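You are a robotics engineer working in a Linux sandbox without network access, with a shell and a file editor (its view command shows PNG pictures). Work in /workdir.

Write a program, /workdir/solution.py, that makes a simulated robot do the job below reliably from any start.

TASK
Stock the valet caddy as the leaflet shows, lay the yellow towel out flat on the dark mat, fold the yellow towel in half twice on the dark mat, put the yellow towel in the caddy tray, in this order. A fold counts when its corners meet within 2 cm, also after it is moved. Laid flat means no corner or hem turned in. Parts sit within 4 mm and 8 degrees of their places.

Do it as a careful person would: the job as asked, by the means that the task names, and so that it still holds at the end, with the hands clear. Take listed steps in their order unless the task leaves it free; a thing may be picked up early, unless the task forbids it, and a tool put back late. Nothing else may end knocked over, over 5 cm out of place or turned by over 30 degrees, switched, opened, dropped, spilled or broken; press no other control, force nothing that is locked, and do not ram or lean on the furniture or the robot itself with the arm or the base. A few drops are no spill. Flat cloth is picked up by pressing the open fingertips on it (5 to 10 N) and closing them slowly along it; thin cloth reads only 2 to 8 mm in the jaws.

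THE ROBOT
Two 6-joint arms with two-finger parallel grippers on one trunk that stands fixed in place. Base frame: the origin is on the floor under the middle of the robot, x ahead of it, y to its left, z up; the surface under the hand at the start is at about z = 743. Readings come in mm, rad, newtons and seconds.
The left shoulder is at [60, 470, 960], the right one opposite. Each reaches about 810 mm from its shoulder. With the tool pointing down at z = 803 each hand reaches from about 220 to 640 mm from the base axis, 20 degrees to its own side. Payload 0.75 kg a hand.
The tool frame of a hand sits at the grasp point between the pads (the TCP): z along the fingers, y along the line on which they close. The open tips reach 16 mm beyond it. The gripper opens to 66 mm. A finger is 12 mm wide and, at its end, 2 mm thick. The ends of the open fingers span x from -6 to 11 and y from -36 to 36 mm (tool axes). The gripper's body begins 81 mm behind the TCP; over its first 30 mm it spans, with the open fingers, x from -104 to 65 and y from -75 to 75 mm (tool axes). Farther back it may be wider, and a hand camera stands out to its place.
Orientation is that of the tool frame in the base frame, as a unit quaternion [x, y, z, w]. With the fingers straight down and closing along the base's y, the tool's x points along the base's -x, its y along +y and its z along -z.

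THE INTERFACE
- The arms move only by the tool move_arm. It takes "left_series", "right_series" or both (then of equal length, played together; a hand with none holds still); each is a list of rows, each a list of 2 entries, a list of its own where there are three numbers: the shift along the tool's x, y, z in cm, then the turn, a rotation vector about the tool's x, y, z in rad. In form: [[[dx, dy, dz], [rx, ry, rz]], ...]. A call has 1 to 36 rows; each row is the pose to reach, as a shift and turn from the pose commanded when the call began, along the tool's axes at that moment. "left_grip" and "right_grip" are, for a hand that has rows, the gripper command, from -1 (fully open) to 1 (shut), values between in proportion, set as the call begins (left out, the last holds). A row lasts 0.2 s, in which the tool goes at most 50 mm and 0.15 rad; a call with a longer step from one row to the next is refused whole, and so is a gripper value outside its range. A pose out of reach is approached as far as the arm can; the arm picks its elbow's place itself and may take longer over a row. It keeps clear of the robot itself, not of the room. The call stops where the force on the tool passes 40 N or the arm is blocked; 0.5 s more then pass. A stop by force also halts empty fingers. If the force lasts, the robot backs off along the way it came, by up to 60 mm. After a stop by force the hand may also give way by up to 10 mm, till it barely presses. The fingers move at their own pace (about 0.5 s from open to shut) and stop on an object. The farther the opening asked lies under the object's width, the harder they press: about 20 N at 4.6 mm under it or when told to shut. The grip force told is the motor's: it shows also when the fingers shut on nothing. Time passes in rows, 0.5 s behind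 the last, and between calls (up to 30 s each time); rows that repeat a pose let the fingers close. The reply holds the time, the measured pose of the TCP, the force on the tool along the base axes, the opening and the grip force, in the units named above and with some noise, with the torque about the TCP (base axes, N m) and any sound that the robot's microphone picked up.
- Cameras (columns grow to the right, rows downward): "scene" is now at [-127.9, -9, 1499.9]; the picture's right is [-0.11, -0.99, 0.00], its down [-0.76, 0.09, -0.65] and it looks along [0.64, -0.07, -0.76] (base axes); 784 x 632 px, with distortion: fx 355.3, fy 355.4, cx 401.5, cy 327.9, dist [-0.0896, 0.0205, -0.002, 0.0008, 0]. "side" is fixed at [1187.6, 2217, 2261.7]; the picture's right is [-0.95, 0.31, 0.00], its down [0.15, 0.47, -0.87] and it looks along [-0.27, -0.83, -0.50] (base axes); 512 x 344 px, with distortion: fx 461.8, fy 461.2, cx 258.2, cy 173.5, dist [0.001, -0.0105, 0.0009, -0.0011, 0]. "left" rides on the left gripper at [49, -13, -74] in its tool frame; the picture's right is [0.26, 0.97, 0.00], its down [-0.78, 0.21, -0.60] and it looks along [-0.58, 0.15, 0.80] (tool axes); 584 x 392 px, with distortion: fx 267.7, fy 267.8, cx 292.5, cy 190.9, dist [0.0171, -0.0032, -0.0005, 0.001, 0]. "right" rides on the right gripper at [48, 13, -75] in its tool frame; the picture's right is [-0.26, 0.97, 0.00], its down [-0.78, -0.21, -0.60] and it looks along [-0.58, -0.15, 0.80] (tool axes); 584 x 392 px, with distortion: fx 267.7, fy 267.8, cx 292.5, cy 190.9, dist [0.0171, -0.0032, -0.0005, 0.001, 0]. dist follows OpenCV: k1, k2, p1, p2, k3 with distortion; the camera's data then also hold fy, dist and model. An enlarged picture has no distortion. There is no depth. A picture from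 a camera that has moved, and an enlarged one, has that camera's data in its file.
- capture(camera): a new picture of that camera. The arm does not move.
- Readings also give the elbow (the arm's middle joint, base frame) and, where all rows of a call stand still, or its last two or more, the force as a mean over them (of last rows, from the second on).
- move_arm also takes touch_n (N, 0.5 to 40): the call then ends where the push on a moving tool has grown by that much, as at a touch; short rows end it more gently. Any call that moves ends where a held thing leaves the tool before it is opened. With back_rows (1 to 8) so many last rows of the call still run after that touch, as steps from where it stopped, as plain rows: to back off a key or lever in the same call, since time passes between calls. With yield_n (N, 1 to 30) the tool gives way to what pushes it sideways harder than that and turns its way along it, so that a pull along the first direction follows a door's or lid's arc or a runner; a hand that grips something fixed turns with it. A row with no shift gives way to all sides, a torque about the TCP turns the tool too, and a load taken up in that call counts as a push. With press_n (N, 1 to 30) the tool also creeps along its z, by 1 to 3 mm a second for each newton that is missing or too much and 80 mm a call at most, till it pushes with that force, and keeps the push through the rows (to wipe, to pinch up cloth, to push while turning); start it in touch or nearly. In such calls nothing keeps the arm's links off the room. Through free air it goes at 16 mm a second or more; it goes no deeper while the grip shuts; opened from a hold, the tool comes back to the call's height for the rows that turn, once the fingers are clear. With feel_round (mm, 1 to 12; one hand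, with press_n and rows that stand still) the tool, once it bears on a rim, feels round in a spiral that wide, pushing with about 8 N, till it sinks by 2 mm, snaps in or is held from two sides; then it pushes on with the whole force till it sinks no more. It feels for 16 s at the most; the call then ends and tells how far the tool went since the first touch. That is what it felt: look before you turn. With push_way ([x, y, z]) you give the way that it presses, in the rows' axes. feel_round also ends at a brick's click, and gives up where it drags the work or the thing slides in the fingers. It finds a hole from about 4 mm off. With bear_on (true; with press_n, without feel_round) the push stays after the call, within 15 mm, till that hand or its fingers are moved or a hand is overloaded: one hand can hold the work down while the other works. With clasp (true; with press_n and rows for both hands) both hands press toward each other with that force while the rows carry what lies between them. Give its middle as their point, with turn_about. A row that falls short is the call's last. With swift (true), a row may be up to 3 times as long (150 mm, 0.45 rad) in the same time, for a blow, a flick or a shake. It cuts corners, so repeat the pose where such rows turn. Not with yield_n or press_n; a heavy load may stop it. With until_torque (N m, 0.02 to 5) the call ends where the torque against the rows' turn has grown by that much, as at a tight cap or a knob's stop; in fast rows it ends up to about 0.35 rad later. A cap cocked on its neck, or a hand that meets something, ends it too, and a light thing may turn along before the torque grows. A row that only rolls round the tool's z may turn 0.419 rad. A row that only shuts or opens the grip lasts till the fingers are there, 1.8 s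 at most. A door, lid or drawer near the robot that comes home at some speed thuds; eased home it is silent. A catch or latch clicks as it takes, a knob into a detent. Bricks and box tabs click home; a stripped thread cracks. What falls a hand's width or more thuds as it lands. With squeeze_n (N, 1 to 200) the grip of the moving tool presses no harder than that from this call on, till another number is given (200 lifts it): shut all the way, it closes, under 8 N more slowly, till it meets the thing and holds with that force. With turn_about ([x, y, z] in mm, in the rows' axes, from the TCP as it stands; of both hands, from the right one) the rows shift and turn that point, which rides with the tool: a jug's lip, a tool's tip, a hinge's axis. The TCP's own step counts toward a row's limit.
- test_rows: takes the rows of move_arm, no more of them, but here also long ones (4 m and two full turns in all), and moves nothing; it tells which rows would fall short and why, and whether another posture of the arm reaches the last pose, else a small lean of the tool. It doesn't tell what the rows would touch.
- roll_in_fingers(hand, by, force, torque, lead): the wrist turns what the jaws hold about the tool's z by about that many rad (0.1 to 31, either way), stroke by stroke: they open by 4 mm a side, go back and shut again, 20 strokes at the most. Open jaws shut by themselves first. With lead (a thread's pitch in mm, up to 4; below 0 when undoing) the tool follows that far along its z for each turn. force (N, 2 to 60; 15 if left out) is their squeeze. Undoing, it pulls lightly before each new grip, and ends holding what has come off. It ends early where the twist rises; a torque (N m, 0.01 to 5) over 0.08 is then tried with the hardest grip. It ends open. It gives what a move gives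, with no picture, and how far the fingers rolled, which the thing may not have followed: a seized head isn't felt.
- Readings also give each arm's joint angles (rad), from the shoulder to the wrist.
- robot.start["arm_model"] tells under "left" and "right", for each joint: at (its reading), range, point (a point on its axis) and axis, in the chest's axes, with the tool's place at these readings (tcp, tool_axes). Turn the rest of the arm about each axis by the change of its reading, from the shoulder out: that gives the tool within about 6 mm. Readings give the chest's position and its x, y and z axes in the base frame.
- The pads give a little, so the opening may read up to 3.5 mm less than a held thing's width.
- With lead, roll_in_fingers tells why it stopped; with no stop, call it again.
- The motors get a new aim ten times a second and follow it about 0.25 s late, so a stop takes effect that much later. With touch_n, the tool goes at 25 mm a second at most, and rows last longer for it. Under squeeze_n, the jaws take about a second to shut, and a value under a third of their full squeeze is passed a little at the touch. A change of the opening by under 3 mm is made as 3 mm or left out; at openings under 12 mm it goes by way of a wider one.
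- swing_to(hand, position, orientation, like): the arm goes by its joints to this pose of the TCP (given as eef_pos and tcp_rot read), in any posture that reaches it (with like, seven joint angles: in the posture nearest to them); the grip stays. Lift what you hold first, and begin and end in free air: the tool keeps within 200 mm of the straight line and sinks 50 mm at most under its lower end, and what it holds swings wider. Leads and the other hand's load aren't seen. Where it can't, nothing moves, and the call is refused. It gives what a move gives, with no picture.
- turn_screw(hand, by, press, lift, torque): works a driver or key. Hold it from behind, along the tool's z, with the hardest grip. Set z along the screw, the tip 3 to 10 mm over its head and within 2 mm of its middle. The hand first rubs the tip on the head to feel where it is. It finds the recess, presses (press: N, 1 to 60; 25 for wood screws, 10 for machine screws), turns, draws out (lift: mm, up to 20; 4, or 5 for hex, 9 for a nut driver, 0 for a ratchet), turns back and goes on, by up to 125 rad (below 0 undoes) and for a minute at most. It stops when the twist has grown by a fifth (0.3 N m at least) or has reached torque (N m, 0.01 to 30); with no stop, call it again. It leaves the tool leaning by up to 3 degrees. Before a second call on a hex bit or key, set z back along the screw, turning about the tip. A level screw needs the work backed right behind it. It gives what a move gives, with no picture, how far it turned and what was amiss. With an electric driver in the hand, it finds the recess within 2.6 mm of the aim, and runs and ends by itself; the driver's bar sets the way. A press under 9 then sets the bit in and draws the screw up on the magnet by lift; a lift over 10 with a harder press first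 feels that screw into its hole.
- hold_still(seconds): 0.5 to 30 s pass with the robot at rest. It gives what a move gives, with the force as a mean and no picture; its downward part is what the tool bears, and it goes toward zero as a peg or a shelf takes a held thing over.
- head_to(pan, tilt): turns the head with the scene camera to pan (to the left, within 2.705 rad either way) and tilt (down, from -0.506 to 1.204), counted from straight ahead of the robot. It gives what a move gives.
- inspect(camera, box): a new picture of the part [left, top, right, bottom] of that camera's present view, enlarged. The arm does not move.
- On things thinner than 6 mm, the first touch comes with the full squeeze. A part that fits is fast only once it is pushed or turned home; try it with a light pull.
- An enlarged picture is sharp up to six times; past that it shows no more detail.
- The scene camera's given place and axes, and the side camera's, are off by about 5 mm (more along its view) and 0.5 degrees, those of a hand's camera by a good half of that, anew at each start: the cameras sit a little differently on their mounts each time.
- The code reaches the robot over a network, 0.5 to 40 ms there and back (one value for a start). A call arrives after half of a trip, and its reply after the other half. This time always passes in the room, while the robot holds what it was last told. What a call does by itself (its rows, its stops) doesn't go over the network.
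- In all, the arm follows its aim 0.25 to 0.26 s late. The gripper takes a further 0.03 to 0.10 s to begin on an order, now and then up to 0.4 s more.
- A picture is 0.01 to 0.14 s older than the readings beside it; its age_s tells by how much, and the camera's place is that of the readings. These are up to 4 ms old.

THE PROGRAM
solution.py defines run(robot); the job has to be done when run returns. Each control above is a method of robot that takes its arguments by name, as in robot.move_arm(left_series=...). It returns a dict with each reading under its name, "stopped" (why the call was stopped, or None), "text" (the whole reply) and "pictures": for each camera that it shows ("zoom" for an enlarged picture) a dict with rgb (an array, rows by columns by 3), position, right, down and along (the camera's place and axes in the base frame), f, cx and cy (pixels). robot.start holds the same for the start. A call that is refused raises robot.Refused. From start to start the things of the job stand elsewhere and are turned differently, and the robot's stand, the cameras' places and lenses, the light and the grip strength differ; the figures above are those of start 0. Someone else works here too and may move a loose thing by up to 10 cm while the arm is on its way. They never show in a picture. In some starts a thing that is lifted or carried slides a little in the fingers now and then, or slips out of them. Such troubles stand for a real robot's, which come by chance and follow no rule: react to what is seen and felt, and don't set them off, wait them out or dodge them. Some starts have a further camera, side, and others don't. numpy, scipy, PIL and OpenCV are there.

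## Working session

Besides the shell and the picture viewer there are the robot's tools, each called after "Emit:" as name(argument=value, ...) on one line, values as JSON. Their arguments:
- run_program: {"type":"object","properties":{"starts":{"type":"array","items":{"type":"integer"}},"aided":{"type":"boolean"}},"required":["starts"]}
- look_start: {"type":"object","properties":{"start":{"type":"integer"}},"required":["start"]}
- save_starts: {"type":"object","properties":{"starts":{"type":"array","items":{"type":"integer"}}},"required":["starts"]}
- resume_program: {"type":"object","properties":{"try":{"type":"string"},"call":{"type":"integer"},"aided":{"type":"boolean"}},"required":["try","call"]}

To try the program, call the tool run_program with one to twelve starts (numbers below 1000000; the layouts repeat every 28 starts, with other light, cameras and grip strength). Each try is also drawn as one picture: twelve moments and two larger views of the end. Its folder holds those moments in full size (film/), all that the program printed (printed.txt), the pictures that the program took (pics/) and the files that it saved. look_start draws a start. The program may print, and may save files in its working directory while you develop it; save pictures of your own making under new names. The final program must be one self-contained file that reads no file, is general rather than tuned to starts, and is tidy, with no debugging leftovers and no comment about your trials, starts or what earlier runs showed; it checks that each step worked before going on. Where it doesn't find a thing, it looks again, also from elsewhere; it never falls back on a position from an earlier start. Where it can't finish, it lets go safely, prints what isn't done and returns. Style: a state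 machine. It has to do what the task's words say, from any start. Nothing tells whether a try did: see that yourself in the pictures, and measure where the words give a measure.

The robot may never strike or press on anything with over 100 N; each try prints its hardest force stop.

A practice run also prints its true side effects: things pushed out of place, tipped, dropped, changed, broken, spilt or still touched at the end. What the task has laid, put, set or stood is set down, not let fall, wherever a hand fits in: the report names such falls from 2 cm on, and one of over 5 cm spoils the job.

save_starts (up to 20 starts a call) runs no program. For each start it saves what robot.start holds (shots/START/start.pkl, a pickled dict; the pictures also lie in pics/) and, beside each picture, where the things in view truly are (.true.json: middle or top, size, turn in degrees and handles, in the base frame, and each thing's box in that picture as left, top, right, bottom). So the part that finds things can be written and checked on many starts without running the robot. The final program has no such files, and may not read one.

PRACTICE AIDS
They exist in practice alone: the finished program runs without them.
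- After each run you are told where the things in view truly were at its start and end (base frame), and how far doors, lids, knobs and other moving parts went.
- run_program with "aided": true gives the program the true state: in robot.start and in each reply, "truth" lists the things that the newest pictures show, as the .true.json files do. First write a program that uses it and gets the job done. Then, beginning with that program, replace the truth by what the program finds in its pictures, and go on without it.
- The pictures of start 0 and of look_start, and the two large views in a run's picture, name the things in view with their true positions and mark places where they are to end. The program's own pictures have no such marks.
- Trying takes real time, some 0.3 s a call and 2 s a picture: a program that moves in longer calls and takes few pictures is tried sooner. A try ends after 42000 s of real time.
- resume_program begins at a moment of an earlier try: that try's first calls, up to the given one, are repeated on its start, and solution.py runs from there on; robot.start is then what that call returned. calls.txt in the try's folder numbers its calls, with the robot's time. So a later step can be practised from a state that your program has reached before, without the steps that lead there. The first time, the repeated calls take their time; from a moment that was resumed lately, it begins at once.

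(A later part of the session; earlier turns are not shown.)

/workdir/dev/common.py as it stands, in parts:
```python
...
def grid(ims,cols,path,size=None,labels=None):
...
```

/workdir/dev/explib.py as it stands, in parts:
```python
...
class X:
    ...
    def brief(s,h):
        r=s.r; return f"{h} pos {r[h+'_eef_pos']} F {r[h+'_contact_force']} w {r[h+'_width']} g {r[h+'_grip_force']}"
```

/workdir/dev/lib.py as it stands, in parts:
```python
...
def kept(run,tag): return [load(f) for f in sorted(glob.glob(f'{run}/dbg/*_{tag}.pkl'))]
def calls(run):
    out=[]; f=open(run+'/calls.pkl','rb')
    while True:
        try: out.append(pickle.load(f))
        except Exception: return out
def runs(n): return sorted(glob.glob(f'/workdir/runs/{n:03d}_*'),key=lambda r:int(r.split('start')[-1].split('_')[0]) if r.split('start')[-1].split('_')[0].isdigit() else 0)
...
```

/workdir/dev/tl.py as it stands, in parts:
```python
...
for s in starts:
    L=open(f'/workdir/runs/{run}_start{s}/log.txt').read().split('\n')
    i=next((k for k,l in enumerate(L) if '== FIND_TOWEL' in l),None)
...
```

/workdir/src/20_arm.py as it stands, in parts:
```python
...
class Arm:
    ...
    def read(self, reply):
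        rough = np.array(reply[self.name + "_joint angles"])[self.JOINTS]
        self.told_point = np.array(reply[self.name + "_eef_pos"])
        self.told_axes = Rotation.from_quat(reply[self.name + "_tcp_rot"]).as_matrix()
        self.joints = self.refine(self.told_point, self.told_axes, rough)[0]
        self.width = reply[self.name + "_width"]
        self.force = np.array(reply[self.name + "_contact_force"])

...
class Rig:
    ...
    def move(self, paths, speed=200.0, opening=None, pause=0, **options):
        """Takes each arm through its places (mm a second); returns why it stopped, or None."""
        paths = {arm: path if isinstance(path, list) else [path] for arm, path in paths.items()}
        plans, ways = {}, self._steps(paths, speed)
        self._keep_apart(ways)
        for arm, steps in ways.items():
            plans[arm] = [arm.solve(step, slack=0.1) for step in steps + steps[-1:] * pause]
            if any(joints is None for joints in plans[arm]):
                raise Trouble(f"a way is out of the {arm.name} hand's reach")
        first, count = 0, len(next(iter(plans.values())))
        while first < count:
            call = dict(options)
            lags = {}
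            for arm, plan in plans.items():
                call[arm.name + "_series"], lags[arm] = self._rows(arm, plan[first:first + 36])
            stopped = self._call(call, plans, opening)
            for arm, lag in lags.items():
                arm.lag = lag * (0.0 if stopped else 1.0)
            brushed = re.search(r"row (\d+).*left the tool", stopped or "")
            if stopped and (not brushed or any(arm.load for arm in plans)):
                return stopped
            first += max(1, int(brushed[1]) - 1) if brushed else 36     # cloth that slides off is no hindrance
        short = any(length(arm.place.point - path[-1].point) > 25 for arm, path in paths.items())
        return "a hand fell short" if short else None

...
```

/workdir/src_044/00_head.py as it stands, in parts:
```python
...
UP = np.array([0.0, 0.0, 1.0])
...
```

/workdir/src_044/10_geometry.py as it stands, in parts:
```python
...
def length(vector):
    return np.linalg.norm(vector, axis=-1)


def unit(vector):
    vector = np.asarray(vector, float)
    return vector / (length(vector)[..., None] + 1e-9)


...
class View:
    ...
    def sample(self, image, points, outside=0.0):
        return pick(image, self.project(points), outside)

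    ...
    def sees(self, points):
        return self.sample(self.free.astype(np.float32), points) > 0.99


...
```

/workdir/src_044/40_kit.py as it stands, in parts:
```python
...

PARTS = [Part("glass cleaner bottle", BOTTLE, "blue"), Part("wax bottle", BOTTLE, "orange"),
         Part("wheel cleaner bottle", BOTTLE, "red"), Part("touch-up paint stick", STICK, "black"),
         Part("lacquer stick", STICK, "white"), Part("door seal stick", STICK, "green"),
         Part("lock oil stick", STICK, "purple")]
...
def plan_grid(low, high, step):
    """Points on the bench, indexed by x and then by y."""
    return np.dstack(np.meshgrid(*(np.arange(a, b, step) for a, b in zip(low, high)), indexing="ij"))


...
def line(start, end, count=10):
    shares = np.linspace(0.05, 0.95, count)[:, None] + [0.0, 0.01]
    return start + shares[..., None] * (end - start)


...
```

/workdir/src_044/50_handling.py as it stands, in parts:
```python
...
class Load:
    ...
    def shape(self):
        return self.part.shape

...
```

View /workdir/view/a.png

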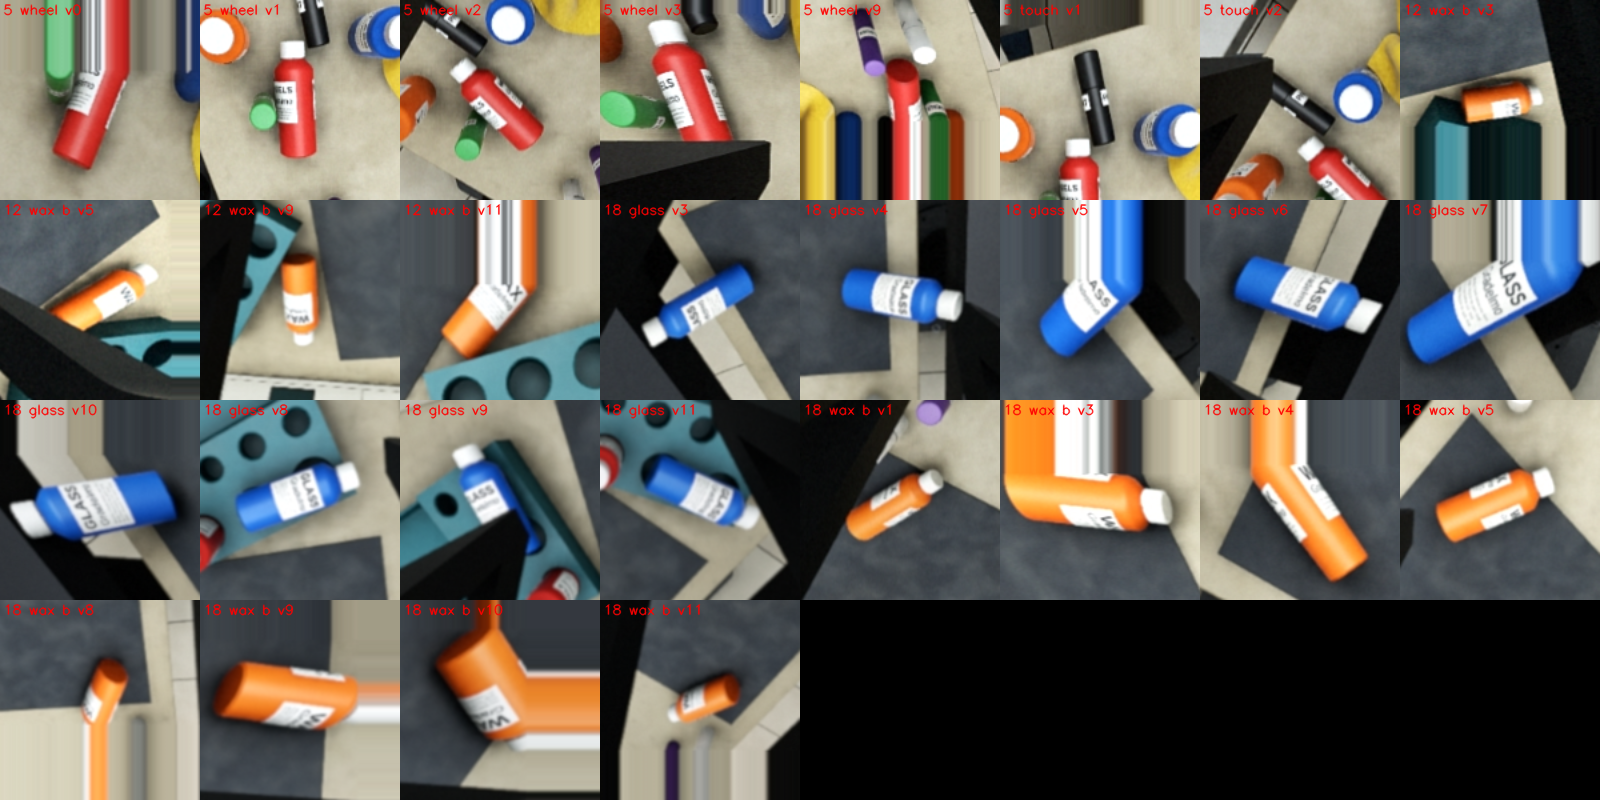

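```bash
cd /workdir/dev; python3 - <<'EOF'
from lib import *
import re
for n in range(15,45):
  for r in runs(n):
    try: L=open(r+'/log.txt').read().split('\n')
    except: continue
    if not any(' shut ' in l for l in L): continue
    out=[];g=0;col=''
    for l in L:
        m=re.search(r'\] (\w+) seen',l)
        if m: col=m[1]
        if ' shut ' in l: g+=1
        m=re.search(r'^\[(\d+).*held \[(.*)\] (-?\d+) ([\d.]+)',l)
        if m:
            sl=float(m[2].split(',')[-1])+int(m[3])
            if abs(sl)>4.5: out.append(f'g{g}{col}:{sl:.0f}')
        if 'left the tool' in l and 'TOWEL' not in ''.join(L[:L.index(l)]): out.append(f'g{g}{col}:DROP')
    print(r.split('/')[-1],g,*out,end=' | ')
print()
for s,a,b in ((5,57,60),(12,82,86),(18,118,121)):
    for n,name,kw,rep in calls(f'/workdir/runs/044_start{s}'):
        if a<=n<=b:
            h='left' if s==5 else 'right'; T={t['name']:t for t in rep.get('truth') or []}; nm={5:'wheel cleaner bottle',12:'wax bottle',18:'glass cleaner bottle'}[s]
            print(s,n,name,rep.get('time'),rep.get(h+'_eef_pos'),rep.get(h+'_width'),rep.get(h+'_grip_force'),T.get(nm,{}).get('centre'),T.get(nm,{}).get('tilt'),len(kw.get(h+'_series',[])))
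EOF
```

```text
016_start3 8 | 016_start5 1 | 016_start8 15 g7blue:5 g12green:27 g13green:26 | 016_start11 14 g1orange:30 g8white:-5 g14black:-6 g14black:21 g14black:16 g14black:DROP | 016_start13 14 | 018_start0 1 | 018_start1 1 | 018_start2 1 | 018_start6 1 | 018_start8 1 | 018_start9 1 | 019_start0 8 | 019_start1 6 | 019_start3 14 g4blue:27 g7black:8 | 019_start5 16 g1red:DROP | 019_start6 18 | 019_start12 13 g2orange:5 | 040_start14 19 g5blue:27 g15blue:-8 g16blue:6 | 040_start15 14 g14black:12 | 040_start16 14 | 040_start17 15 g5red:5 g13purple:16 g15black:-7 | 040_start18 17 g2red:-6 g6orange:-5 g12black:26 | 040_start19 14 g14black:29 | 040_start20 18 g10purple:10 g15black:-6 g16black:-6 g17black:-6 g18black:-7 | 040_start21 14 g2orange:24 g4blue:-5 g10black:29 | 040_start22 17 g15purple:18 | 040_start23 14 | 040_start24 14 g8white:-5 | 040_start25 14 | 044_start1 14 | 044_start3 4 | 044_start4 14 | 044_start5 1 g1red:26 g1red:DROP | 044_start7 14 | 044_start11 14 g4red:6 | 044_start12 4 g2orange:DROP | 044_start16 14 | 044_start18 7 g4blue:DROP g5blue:32 g5blue:25 g7orange:-5 g7orange:-7 g7orange:-7 | 044_start22 14 g4red:10 | 044_start25 14 | 044_start26 14 | 
5 57 move_arm 100.8 [357.4, 178.1, 818.9] 39.8 24.9 [360.0, 181.0, 800.0] 0 3
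5 58 move_arm 101.9 [356.9, 177.9, 844.5] 40.0 25.2 [359.0, 182.0, 800.0] 1 3
5 59 capture None None None None [359.0, 182.0, 800.0] 1 0
5 60 move_arm 104.7 [356.2, 178.4, 945.5] 0.0 16.5 [374.0, 264.0, 761.0] 90 8
12 82 move_arm 138.0 [283.8, 0.5, 815.2] 39.9 21.2 [283.0, 0.0, 803.0] 1 3
12 83 move_arm 139.1 [283.4, -1.0, 839.5] 39.9 21.0 [283.0, -2.0, 828.0] 1 3
12 84 capture None None None None [283.0, -2.0, 828.0] 1 0
12 85 move_arm 141.1 [282.2, -1.2, 880.4] 23.2 20.7 [282.0, 0.0, 811.0] 4 5
12 86 move_arm 144.4 [462.5, -334.5, 905.7] 0.0 11.2 [522.0, -301.0, 761.0] 90 14
18 118 move_arm 192.7 [282.9, -3.0, 827.2] 39.5 28.7 [286.0, -1.0, 803.0] 0 3
18 119 move_arm 193.9 [281.1, -6.0, 849.1] 39.5 29.2 [284.0, -3.0, 825.0] 1 3
18 120 capture None None None None [284.0, -3.0, 825.0] 1 0
18 121 move_arm 196.4 [280.6, -7.3, 894.4] 0.0 16.9 [229.0, 4.0, 794.0] 53 5
```

```bash
cd /workdir/dev; python3 - <<'EOF'
from lib import *
ims=[];lab=[]
def strip(v,foot,axis,H):
    side=unit(np.cross(axis,v.origin-foot)); front=np.cross(side,axis)
    g=plan_grid([-15,-35],[H+15,35],0.5); r=12 if H<100 else 21
    P=foot+g[...,:1]*axis+g[...,1:]*side+np.sqrt(np.maximum(r*r-g[...,1:]**2,0))*front
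    im=np.ascontiguousarray(v.sample(v.rgb,P).astype(np.uint8)[::-1])
    for z in range(0,int(H)+1,10): cv2.line(im,(0,int((H+15-z)*2)),(8 if z%50 else 16,int((H+15-z)*2)),(255,0,0),1)
    return im
for s in (1,4):
  for p in PARTS:
    best=[]
    for k in kept(f'/workdir/runs/044_start{s}','hover')+kept(f'/workdir/runs/044_start{s}','held'):
        t=k['truth'][p.name]; c=np.array(t['centre']); v=k['obj']
        if c[2]<806 and abs(c[2]-p.shape.height/2-741)<3 and v.sees(c+np.array([[0,0,-45],[0,0,0],[0,0,45]])).all(): best.append((length((c-v.origin)[:2])/length(c-v.origin)**2,c,v))
    if best:
        _,c,v=max(best,key=lambda b:b[0]); ims.append(strip(v,c-p.shape.height/2*UP,UP,p.shape.height)); lab.append(p.colour)
k=[k for k in kept('/workdir/runs/044_start5','items') if k['n']==90][0]; print(k['truth']['touch-up paint stick'],k['truth']['wheel cleaner bottle'])
grid(ims,14,'/workdir/view/a.png',size=(120,240),labels=lab)
EOF
```

```text
{'name': 'touch-up paint stick', 'centre': [414.0, 354.0, 753.0], 'size': [25.0, 25.0, 85.0], 'yaw': 179.0, 'tilt': 90, 'foot_top_z': [739.0, 766.0]} {'name': 'wheel cleaner bottle', 'centre': [374.0, 264.0, 761.0], 'size': [42.0, 42.0, 120.0], 'yaw': 169.0, 'tilt': 90, 'foot_top_z': [732.0, 790.0]}
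```

View /workdir/view/a.png

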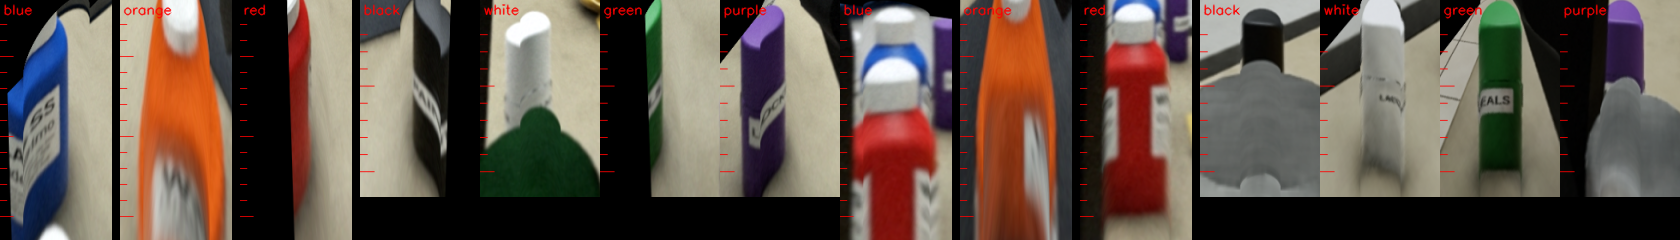

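```bash
cd /workdir; wc -l src/*.py; cat src/00_head.py src/10_geometry.py src/20_arm.py
```

```text
    32 src/00_head.py
   179 src/10_geometry.py
   332 src/20_arm.py
   140 src/30_calibration.py
   293 src/40_kit.py
   238 src/50_handling.py
   201 src/60_towel.py
   194 src/70_cloth.py
   225 src/80_stock.py
   380 src/90_towel_job.py
  2214 total
"""Stocks the valet caddy, then spreads, folds and stows the yellow towel."""
import copy
import itertools
import math
import re
from collections import Counter
from contextlib import suppress
from dataclasses import dataclass, field, replace
from enum import Enum, auto

import cv2
import numpy as np
from scipy import ndimage
from scipy.optimize import least_squares, linear_sum_assignment
from scipy.spatial.transform import Rotation

# Lengths are in mm and angles in rad, in the robot's base frame unless noted.
UP = np.array([0.0, 0.0, 1.0])
MAT_Z = 743.0
BENCH_Z = 740.0
MAT_HALF = np.array([200.0, 210.0])
WORK_AREA = np.array([[-235.0, -480.0], [200.0, 548.0]])    # the bench, from the mat's middle
DECK_X, DECK_Z = 170.0, 835.0       # front edge and top of the robot's own deck
TIP = 16.0                          # the fingertips reach this far beyond the TCP
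FULL_OPENING = 66.0
TRAVEL_Z = 1010.0                   # a held bottle clears the standing ones


class Trouble(Exception):
    """A step did not work out; the state machine decides what to do about it."""


# ---------------------------------------------------------------- geometry

def turned(vector):
    """The rotation matrix of a rotation vector."""
    return cv2.Rodrigues(np.asarray(vector, float))[0]


def turn_of(matrix):
    """The rotation vector of a rotation matrix."""
    return Rotation.from_matrix(matrix).as_rotvec()


def length(vector):
    return np.linalg.norm(vector, axis=-1)


def unit(vector):
    vector = np.asarray(vector, float)
    return vector / (length(vector)[..., None] + 1e-9)


def wrap(angle):
    return (angle + math.pi) % (2 * math.pi) - math.pi


def bearing(vector):
    return math.atan2(vector[1], vector[0])


def heading(angle):
    return np.stack([np.cos(angle), np.sin(angle)], -1)


def across(vector):
    """A plane vector turned a quarter turn to the left."""
    vector = np.asarray(vector, float)
    return np.stack([-vector[..., 1], vector[..., 0]], -1)


def at(xy, z):
    """Plane points raised to the height z."""
    xy = np.asarray(xy, float)[..., :2]
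    return np.concatenate([xy, np.broadcast_to(z, xy.shape[:-1])[..., None]], -1)


@dataclass
class Frame:
    """A position and heading on the bench."""
    origin: np.ndarray
    yaw: float

    def world(self, local):
        local = np.asarray(local, float)
        x = heading(self.yaw)
        return self.origin + local[..., :1] * x + local[..., 1:2] * across(x)

    def local(self, world):
        x = heading(self.yaw)
        offset = np.asarray(world, float)[..., :2] - self.origin
        return np.stack([offset @ x, offset @ across(x)], -1)


@dataclass
class Place:
    """A tool pose: the TCP, the heading the hand camera looks in when the fingers point
    down, and the lean of the fingers from the vertical (direction times angle)."""
    point: np.ndarray
    yaw: float
    lean: np.ndarray = field(default_factory=lambda: np.zeros(2))

    @property
    def axes(self):
        tilt = turned([self.lean[1], -self.lean[0], 0.0])
        return tilt @ turned(self.yaw * UP) @ np.diag([-1.0, 1.0, -1.0])

    @property
    def tip(self):
        return self.point + TIP * self.axes[:, 2]

    def world(self, local):
        return self.point + np.asarray(local, float) @ self.axes.T

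    def local(self, world):
        return (np.asarray(world, float) - self.point) @ self.axes

    def shifted(self, shift):
        return replace(self, point=self.point + shift)

    def at_height(self, z):
        return replace(self, point=at(self.point, z))

    def with_tip(self, tip):
        return self.shifted(tip - self.tip)

    def toward(self, other, share):
        return Place(self.point + share * (other.point - self.point),
                     self.yaw + share * (other.yaw - self.yaw),
                     self.lean + share * (other.lean - self.lean))


class View:
    """A picture with the place and lens of the camera that took it."""

    def __init__(self, picture):
        self.rgb = np.ascontiguousarray(picture["rgb"])
        self.origin = np.array(picture["position"], float)
        u, _, v = np.linalg.svd(np.array([picture["right"], picture["down"], picture["along"]]))
        self.axes = (u @ v).T
        self.lens = np.array([[picture["f"], 0, picture["cx"]],
                              [0, picture.get("fy", picture["f"]), picture["cy"]], [0, 0, 1.0]])
        self.distortion = np.array(picture.get("dist", np.zeros(5)), float)
        self.size = np.array(self.rgb.shape[1::-1])
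        self.free = np.ones(self.rgb.shape[:2], bool)       # not hidden by the fingers

    def project(self, points):
        local = (np.asarray(points, float) - self.origin) @ self.axes
        depth = np.maximum(local[..., 2], 1e-3)
        x, y = local[..., 0] / depth, local[..., 1] / depth
        square = np.minimum(x * x + y * y, 4.0)
        k1, k2, p1, p2, k3 = self.distortion
        gain = 1 + square * (k1 + square * (k2 + square * k3))
        x, y = np.clip(x, -9, 9), np.clip(y, -9, 9)
        u = x * gain + 2 * p1 * x * y + p2 * (square + 2 * x * x)
        v = y * gain + 2 * p2 * x * y + p1 * (square + 2 * y * y)
        return np.stack([u, v], -1) * self.lens.diagonal()[:2] + self.lens[:2, 2]

    def sight(self, pixels):
        """The directions of pixels in the camera's own axes."""
        pixels = np.asarray(pixels, float)
        flat = cv2.undistortPoints(pixels.reshape(-1, 1, 2), self.lens, self.distortion)
        return at(flat.reshape(pixels.shape), 1.0)

    def on_level(self, pixels, z):
        rays = self.sight(pixels) @ self.axes.T
        return self.origin + rays * ((z - self.origin[2]) / np.minimum(rays[..., 2:], -1e-3))

    def sample(self, image, points, outside=0.0):
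        return pick(image, self.project(points), outside)

    def behind(self, bodies):
        """A copy in which convex bodies, each given by points, hide a part of the picture."""
        hidden = np.zeros(self.free.shape, np.uint8)
        for points in bodies:
            pixels = self.project(points).clip(-5000, 5000).round().astype(np.int32)
            cv2.fillConvexPoly(hidden, cv2.convexHull(pixels), 1)
        view = copy.copy(self)
        view.free = self.free & ~grown(hidden, 0.02 * self.lens[0, 0])
        return view

    def sees(self, points):
        return self.sample(self.free.astype(np.float32), points) > 0.99


def pick(image, pixels, outside=0.0):
    """The values of an image at fractional pixels."""
    image = np.asarray(image, np.float32)
    flat = np.asarray(pixels, np.float32).reshape(-1, 2)
    count = len(flat)
    grid = np.resize(flat, (count // 1024 + 1, 1024, 2)) if count else np.zeros((1, 1, 2), np.float32)
    values = cv2.remap(image, grid, None, cv2.INTER_LINEAR, borderValue=(outside,) * 4)
    return values.reshape(-1, *image.shape[2:])[:count].reshape(pixels.shape[:-1] + image.shape[2:])


def blurred(image, sigma):
    return cv2.GaussianBlur(np.asarray(image, np.float32), (0, 0), sigma)


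def disc(radius):
    return cv2.getStructuringElement(cv2.MORPH_ELLIPSE, (2 * int(radius) + 1,) * 2)


def grown(mask, radius):
    return cv2.dilate(mask.astype(np.uint8), disc(radius)) > 0


def shrunk(mask, radius):
    return cv2.erode(mask.astype(np.uint8), disc(radius)) > 0


# ---------------------------------------------------------------- the arms

class Arm:
    """One arm's kinematics, with its calibrated joint offsets and its joints' friction."""

    JOINTS = [0, 1, 3, 4, 5, 6]
    LAG_RISING = np.array([3.0, 10.0, 8.0, 3.0, 2.0, 4.0]) / 1000
    LAG_FALLING = np.array([-3.0, -25.0, -6.0, -3.0, -9.0, -4.0]) / 1000
    LOWEST = np.array([-2.0, -1.2, 0.55, -1.5, 0.2, -2.9])
    HIGHEST = np.array([2.0, 1.15, 2.7, 1.5, 2.1, 2.9])

    def __init__(self, name, start):
        model, chest = start["arm_model"][name], np.array(start["chest position"])
        self.name = name
        self.side = 1.0 if name == "left" else -1.0
        self.home = np.array(model["at"])[self.JOINTS]
        self.home_axes = unit(np.array(model["axis"])[self.JOINTS])
        self.home_points = np.array(model["point"])[self.JOINTS] + chest
        self.home_tcp = np.array(model["tcp"]) + chest
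        self.home_tool = Rotation.from_matrix(np.array(model["tool_axes"]).T).as_matrix()
        self.shoulder = self.home_points[1]
        self.offsets = np.zeros(6)      # true joint angles less the readings
        self.mount = np.zeros(6)        # the camera's shift and turn on its mount
        self.lag = np.zeros(6)          # commanded joint angles less the readings
        self.gains = np.ones(3)         # the camera's white balance
        self.load = None                # the part that the fingers hold
        self.read(start)
        self.eye_point = self.eye(View(start["pictures"][name]))[0]

    def read(self, reply):
        rough = np.array(reply[self.name + "_joint angles"])[self.JOINTS]
        self.told_point = np.array(reply[self.name + "_eef_pos"])
        self.told_axes = Rotation.from_quat(reply[self.name + "_tcp_rot"]).as_matrix()
        self.joints = self.refine(self.told_point, self.told_axes, rough)[0]
        self.width = reply[self.name + "_width"]
        self.force = np.array(reply[self.name + "_contact_force"])

    def forward(self, joints):
        """The TCP, the tool's axes and the Jacobian at these joint angles."""
        turn, shift = np.eye(3), np.zeros(3)
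        axes, points = [], []
        for axis, point, angle in zip(self.home_axes, self.home_points, joints - self.home):
            axes.append(turn @ axis)
            points.append(turn @ point + shift)
            turn = turn @ turned(axis * angle)
            shift = points[-1] - turn @ point
        tcp = turn @ self.home_tcp + shift
        jacobian = np.hstack([np.cross(axes, tcp - np.array(points)), axes]).T
        return tcp, turn @ self.home_tool, jacobian

    def refine(self, point, axes, joints):
        for _ in range(20):
            tcp, tool, jacobian = self.forward(joints)
            error = np.r_[point - tcp, turn_of(axes @ tool.T)]
            if length(error[:3]) < 0.05 and length(error[3:]) < 2e-4:
                return joints, True
            step = np.linalg.lstsq(jacobian, error, rcond=None)[0]
            joints = joints + step * min(1.0, 0.5 / np.abs(step).max())
        return joints, False

    def azimuth(self, point):
        return bearing(point[:2] - self.shoulder[:2])

    def solve(self, place, slack=0.0):
        """The joint readings that truly put the tool at a place; None if it is out of reach."""
        axes = place.axes
        wrist = place.point - length(self.home_tcp - self.home_points[4]) * axes[:, 2]
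        if length(wrist - self.shoulder) > length(np.diff(self.home_points[[1, 2, 4]], axis=0)).sum():
            return None
        azimuth = self.azimuth(wrist)
        seed = np.array([-self.side * azimuth, 0.3, 1.3, 0.0, 1.2, self.side * (place.yaw - azimuth)])
        joints, found = self.refine(place.point, axes, seed)
        joints = joints - self.offsets
        within = np.all(joints > self.LOWEST - slack) and np.all(joints < self.HIGHEST + slack)
        return joints if found and within else None

    def reaches(self, *places):
        return all(self.solve(place) is not None for place in places)

    @property
    def place(self):
        """Where the tool truly is."""
        tcp, axes, _ = self.forward(self.joints + self.offsets)
        lean = unit(axes[:2, 2]) * math.acos(np.clip(-axes[2, 2], -1, 1))
        upright = turned([-lean[1], lean[0], 0.0]) @ axes
        near = self.side * (self.joints[5] + self.joints[3] - self.joints[0])
        return Place(tcp, near + wrap(bearing(-upright[:, 0]) - near), lean)

    def lag_after(self, lag, step):
        """The friction's lag once the joints have been asked to turn by a step."""
        share = np.clip(np.abs(step) / 0.003, 0, 1)
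        falling = self.LAG_FALLING.copy()
        falling[1] *= length(self.told_point[:2] - self.shoulder[:2]) / 330
        return lag + share * (np.where(step > 0, self.LAG_RISING, falling) - lag)

    def camera(self, joints, eye, offsets, mount):
        """The true origin and axes of the hand camera; eye is its told place on the tool."""
        tcp, axes, _ = self.forward(joints + offsets)
        return tcp + axes @ (eye[0] + mount[:3]), axes @ turned(mount[3:]) @ eye[1]

    def eye(self, view):
        return self.told_axes.T @ (view.origin - self.told_point), self.told_axes.T @ view.axes

    def finger_outlines(self):
        """For each finger, points in the tool's axes whose hull encloses it."""
        half = self.width / 2
        shape = np.array([[x, y, z] for z, xs, ys in FINGER_SECTIONS for x in xs for y in ys])
        return [(shape + [0, half, 0]) * [1, side, 1] for side in (1, -1)]

    def leaning(self, point, yaw=None, most=0.7, spare=12.0):
        """The most upright place, leaning away from the shoulder, that reaches a point."""
        way = unit(point[:2] - self.shoulder[:2])
        for angle in np.arange(0.0, most + 0.01, 0.05):
            place = Place(np.array(point, float), bearing(way) if yaw is None else yaw, way * angle)
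            if self.reaches(place.shifted(at(way * spare, spare))):
                return place
        raise Trouble(f"the {self.name} hand does not reach {np.round(point)}")

    def aimed(self, target, distance, yaw, lean):
        """The place from which the camera sees a target just beyond the open fingertips."""
        axes = Place(target, yaw, lean).axes
        return Place(target - axes @ (self.eye_point + distance * SIGHT_LINE), yaw, lean)

    def viewpoints(self, target, distance, lowest):
        """Places from which to look down on a target, the best first and each from another side."""
        azimuth, found = self.azimuth(target), []
        for roll in (0.0, 0.8, -0.8, 1.6, -1.6, 2.4, -2.4):
            for outward in np.arange(0.0, 0.9, 0.1):
                lean = outward * heading(azimuth) - 0.3 * heading(azimuth + roll)
                place = self.aimed(target, distance, azimuth + roll, lean)
                if place.point[2] > lowest and self.reaches(place, self.aimed(target, distance, azimuth + roll, 0.9 * lean)):
                    found.append((outward + 0.05 * abs(place.yaw - self.place.yaw), place))
                    break
        return [place for _, place in sorted(found, key=lambda pair: pair[0])]

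    def within_reach(self, place):
        """A place in free air, leaning further out or in if that is needed to reach it."""
        way = unit(place.point[:2] - self.shoulder[:2])
        for angle in sorted(0.05 * np.arange(-10, 29), key=lambda angle: abs(angle - 0.01)):
            leant = replace(place, lean=place.lean + way * angle)
            if self.reaches(leant, leant.shifted(at(way * 8, 0.0))):
                return leant
        raise Trouble(f"the {self.name} hand does not reach {np.round(place.point)}")


SIGHT_LINE = np.array([-0.32, 0.0, 0.947])      # in the tool's axes
# A finger's cross sections in the tool's axes: z, its extent in x, and in y beyond the pad.
FINGER_SECTIONS = [(17.0, (-5.0, 7.0), (0.0, 3.0)),
                   (-14.0, (-8.0, 15.0), (0.0, 14.0)),
                   (-36.0, (-11.0, 17.0), (0.0, 38.0)),
                   (-70.0, (-16.0, 15.0), (0.0, 36.0))]
# The gripper's body as boxes in the tool's axes: its rail, its motor, its stalk and the camera.
BODY = np.array([[[-25.0, -75.0, -111.0], [42.0, 75.0, -81.0]],
                 [[-28.0, -40.0, -170.0], [28.0, 40.0, -111.0]],
                 [[-104.0, -25.0, -150.0], [-28.0, 25.0, -95.0]],
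                 [[35.0, -25.0, -90.0], [65.0, 25.0, -62.0]]])
BODY_POINTS = np.array([point for box in BODY for point in itertools.product(*np.linspace(*box, 6).T)])


def hands_apart(first, second):
    """The gap between the bodies of two hands at their places."""
    points = np.vstack([a.local(b.world(BODY_POINTS)) for a, b in ((first, second), (second, first))])[:, None]
    return float(length(np.maximum(BODY[:, 0] - points, points - BODY[:, 1]).clip(0)).min())


class Rig:
    """The robot's controls in terms of true places."""

    def __init__(self, robot):
        self.robot = robot
        self.left, self.right = self.arms = [Arm(name, robot.start) for name in ("left", "right")]

    def other(self, arm):
        return self.right if arm is self.left else self.left

    def _read(self, reply):
        for arm in self.arms:
            arm.read(reply)
        return reply

    def wait(self, seconds):
        self._read(self.robot.hold_still(seconds=seconds))

    @staticmethod
    def _steps(paths, speed):
        """The paths cut into rows, with the same number of rows for each arm."""
        steps = {arm: [] for arm in paths}
        starts = {arm: arm.place for arm in paths}
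        for goals in zip(*paths.values()):
            goals = dict(zip(paths, goals))
            count = max(max(length(goal.point - starts[arm].point),
                            330 * length(turn_of(goal.axes @ starts[arm].axes.T)),
                            330 * abs(goal.yaw - starts[arm].yaw))
                        for arm, goal in goals.items()) / (0.2 * speed)
            count = max(1, math.ceil(count))
            for arm, goal in goals.items():
                steps[arm] += [starts[arm].toward(goal, (i + 1) / count) for i in range(count)]
            starts = goals
        return steps

    def _keep_apart(self, ways):
        now = {arm: arm.place for arm in self.arms}
        least = min(5.0, hands_apart(*now.values()) - 2)
        for places in zip(*ways.values()):
            if hands_apart(*{**now, **dict(zip(ways, places))}.values()) < least:
                raise Trouble("the hands would meet")

    def move(self, paths, speed=200.0, opening=None, pause=0, **options):
        """Takes each arm through its places (mm a second); returns why it stopped, or None."""
        paths = {arm: path if isinstance(path, list) else [path] for arm, path in paths.items()}
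        plans, ways = {}, self._steps(paths, speed)
        self._keep_apart(ways)
        for arm, steps in ways.items():
            plans[arm] = [arm.solve(step, slack=0.1) for step in steps + steps[-1:] * pause]
            if any(joints is None for joints in plans[arm]):
                raise Trouble(f"a way is out of the {arm.name} hand's reach")
        first, count = 0, len(next(iter(plans.values())))
        while first < count:
            call = dict(options)
            lags = {}
            for arm, plan in plans.items():
                call[arm.name + "_series"], lags[arm] = self._rows(arm, plan[first:first + 36])
            stopped = self._call(call, plans, opening)
            for arm, lag in lags.items():
                arm.lag = lag * (0.0 if stopped else 1.0)
            brushed = re.search(r"row (\d+).*left the tool", stopped or "")
            if stopped and (not brushed or any(arm.load for arm in plans)):
                return stopped
            first += max(1, int(brushed[1]) - 1) if brushed else 36     # cloth that slides off is no hindrance
        short = any(length(arm.place.point - path[-1].point) > 25 for arm, path in paths.items())
        return "a hand fell short" if short else None

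    @staticmethod
    def _rows(arm, plan):
        """Rows that lead the joints by their friction's lag, and the lag at their end."""
        origin, axes, _ = arm.forward(arm.joints + arm.lag)
        rows, lag, last = [], arm.lag, arm.joints
        shift, turn = np.zeros(3), np.eye(3)
        for joints in plan:
            lag, last = arm.lag_after(lag, joints - last), joints
            tcp, tool, _ = arm.forward(joints + lag)
            step, swing = axes.T @ (tcp - origin) - shift, turn_of(turn.T @ axes.T @ tool)
            share = 1 / max(1.0, length(step) / 49, length(swing) / 0.147)
            shift, turn = shift + share * step, turn @ turned(share * swing)
            rows.append([(shift / 10).tolist(), turn_of(turn).tolist()])
        return rows, lag

    def _call(self, call, arms, opening):
        if opening is not None:
            for arm in arms:
                call[arm.name + "_grip"] = float(np.clip(1 - 2 * opening / FULL_OPENING, -1, 1))
        try:
            return self._read(self.robot.move_arm(**call))["stopped"]
        except self.robot.Refused as refusal:
            raise Trouble(f"a move was refused: {refusal}") from None

    def allows(self, arm, place):
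        """Whether the robot lets a hand go straight to a place, which may be near its own deck."""
        origin, axes, _ = arm.forward(arm.joints + arm.lag)
        joints = arm.solve(place, slack=0.1)
        if joints is None:
            return False
        tcp, tool, _ = arm.forward(joints)
        row = [(axes.T @ (tcp - origin) / 10).tolist(), turn_of(axes.T @ tool).tolist()]
        return "fall short" not in self.robot.test_rows(**{arm.name + "_series": [row]})["text"]

    def stay(self, arms, rows=1, opening=None, **options):
        """Rows that stand still, to work the fingers or to press."""
        call = {arm.name + "_series": [[[0, 0, 0], [0, 0, 0]]] * rows for arm in arms}
        return self._call({**call, **options}, arms, opening)

    def press(self, shifts, force, rows, opening=None, **options):
        """Presses hands down while each slides by its shift in all but the last two rows."""
        call = {"press_n": force}
        for arm, shift in shifts.items():
            step = at(shift, 0.0) @ arm.told_axes / 10
            call[arm.name + "_series"] = [[(min(1.0, row / (rows - 2)) * step).tolist(), [0, 0, 0]]
                                          for row in range(1, rows + 1)]
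        call["push_way"] = unit(sum(-UP @ arm.told_axes for arm in shifts)).tolist()
        return self._call({**call, **options}, list(shifts), opening)

    def go(self, paths, **options):
        """A move that has to reach its end."""
        stopped = self.move(paths, **options)
        if stopped:
            raise Trouble(f"a move ended early: {stopped}")

    def settle(self, arm, goal, spot=np.zeros(3), within=1.0, tries=3):
        """Corrects sideways until a spot that rides with the tool stands where the goal has it."""
        for _ in range(tries):
            here = arm.place
            miss = (goal.world(spot) - here.world(spot))[:2]
            trace('  settle', miss, here.point[2] - goal.point[2], length(here.lean - goal.lean) * 1000)  # dev
            if length(miss) < within:
                return
            self.go({arm: here.shifted(at(0.8 * miss, -0.7))}, pause=3)

    def travel(self, arm, goal, height=TRAVEL_Z, **options):
        """Goes up, over and down to a place."""
        here = arm.place
        path = [goal]
        if goal.point[2] < height - 5:
            path.insert(0, arm.within_reach(goal.at_height(height)))
        if here.point[2] < height - 15:
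            path.insert(0, arm.within_reach(here.at_height(height)))
        self.go({arm: path}, **options)

    def rest(self, arm):
        """Draws a hand back to its own side, out of the other's way."""
        goal = Place(at(arm.shoulder[:2] + [270.0, 0.0], TRAVEL_Z + 40), 0.0)
        if length(arm.place.point - goal.point) > 60:
            self.travel(arm, goal)

    def _true_view(self, arm, picture):
        view = View(picture)
        view.rgb = cv2.transform(view.rgb, np.diag(arm.gains))
        view.joints, view.eye = arm.joints, arm.eye(view)
        view.origin, view.axes = arm.camera(arm.joints, view.eye, arm.offsets, arm.mount)
        return view.behind([arm.place.world(outline) for outline in arm.finger_outlines()])

    def look(self, arm):
        return self._true_view(arm, self.robot.capture(camera=arm.name)["pictures"][arm.name])

    def enlarge(self, arm, view, points, margin=0.0):
        """An enlarged picture of the part of a present view that holds the points."""
        pixels = view.project(points).reshape(-1, 2)
        low = np.clip(pixels.min(0) - margin, 0, view.size - 12)
        high = np.clip(pixels.max(0) + margin, low + 10, view.size - 1)
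        reply = self.robot.inspect(camera=arm.name, box=[int(v) for v in (*low, *high)])
        return self._true_view(arm, reply["pictures"]["zoom"])
```

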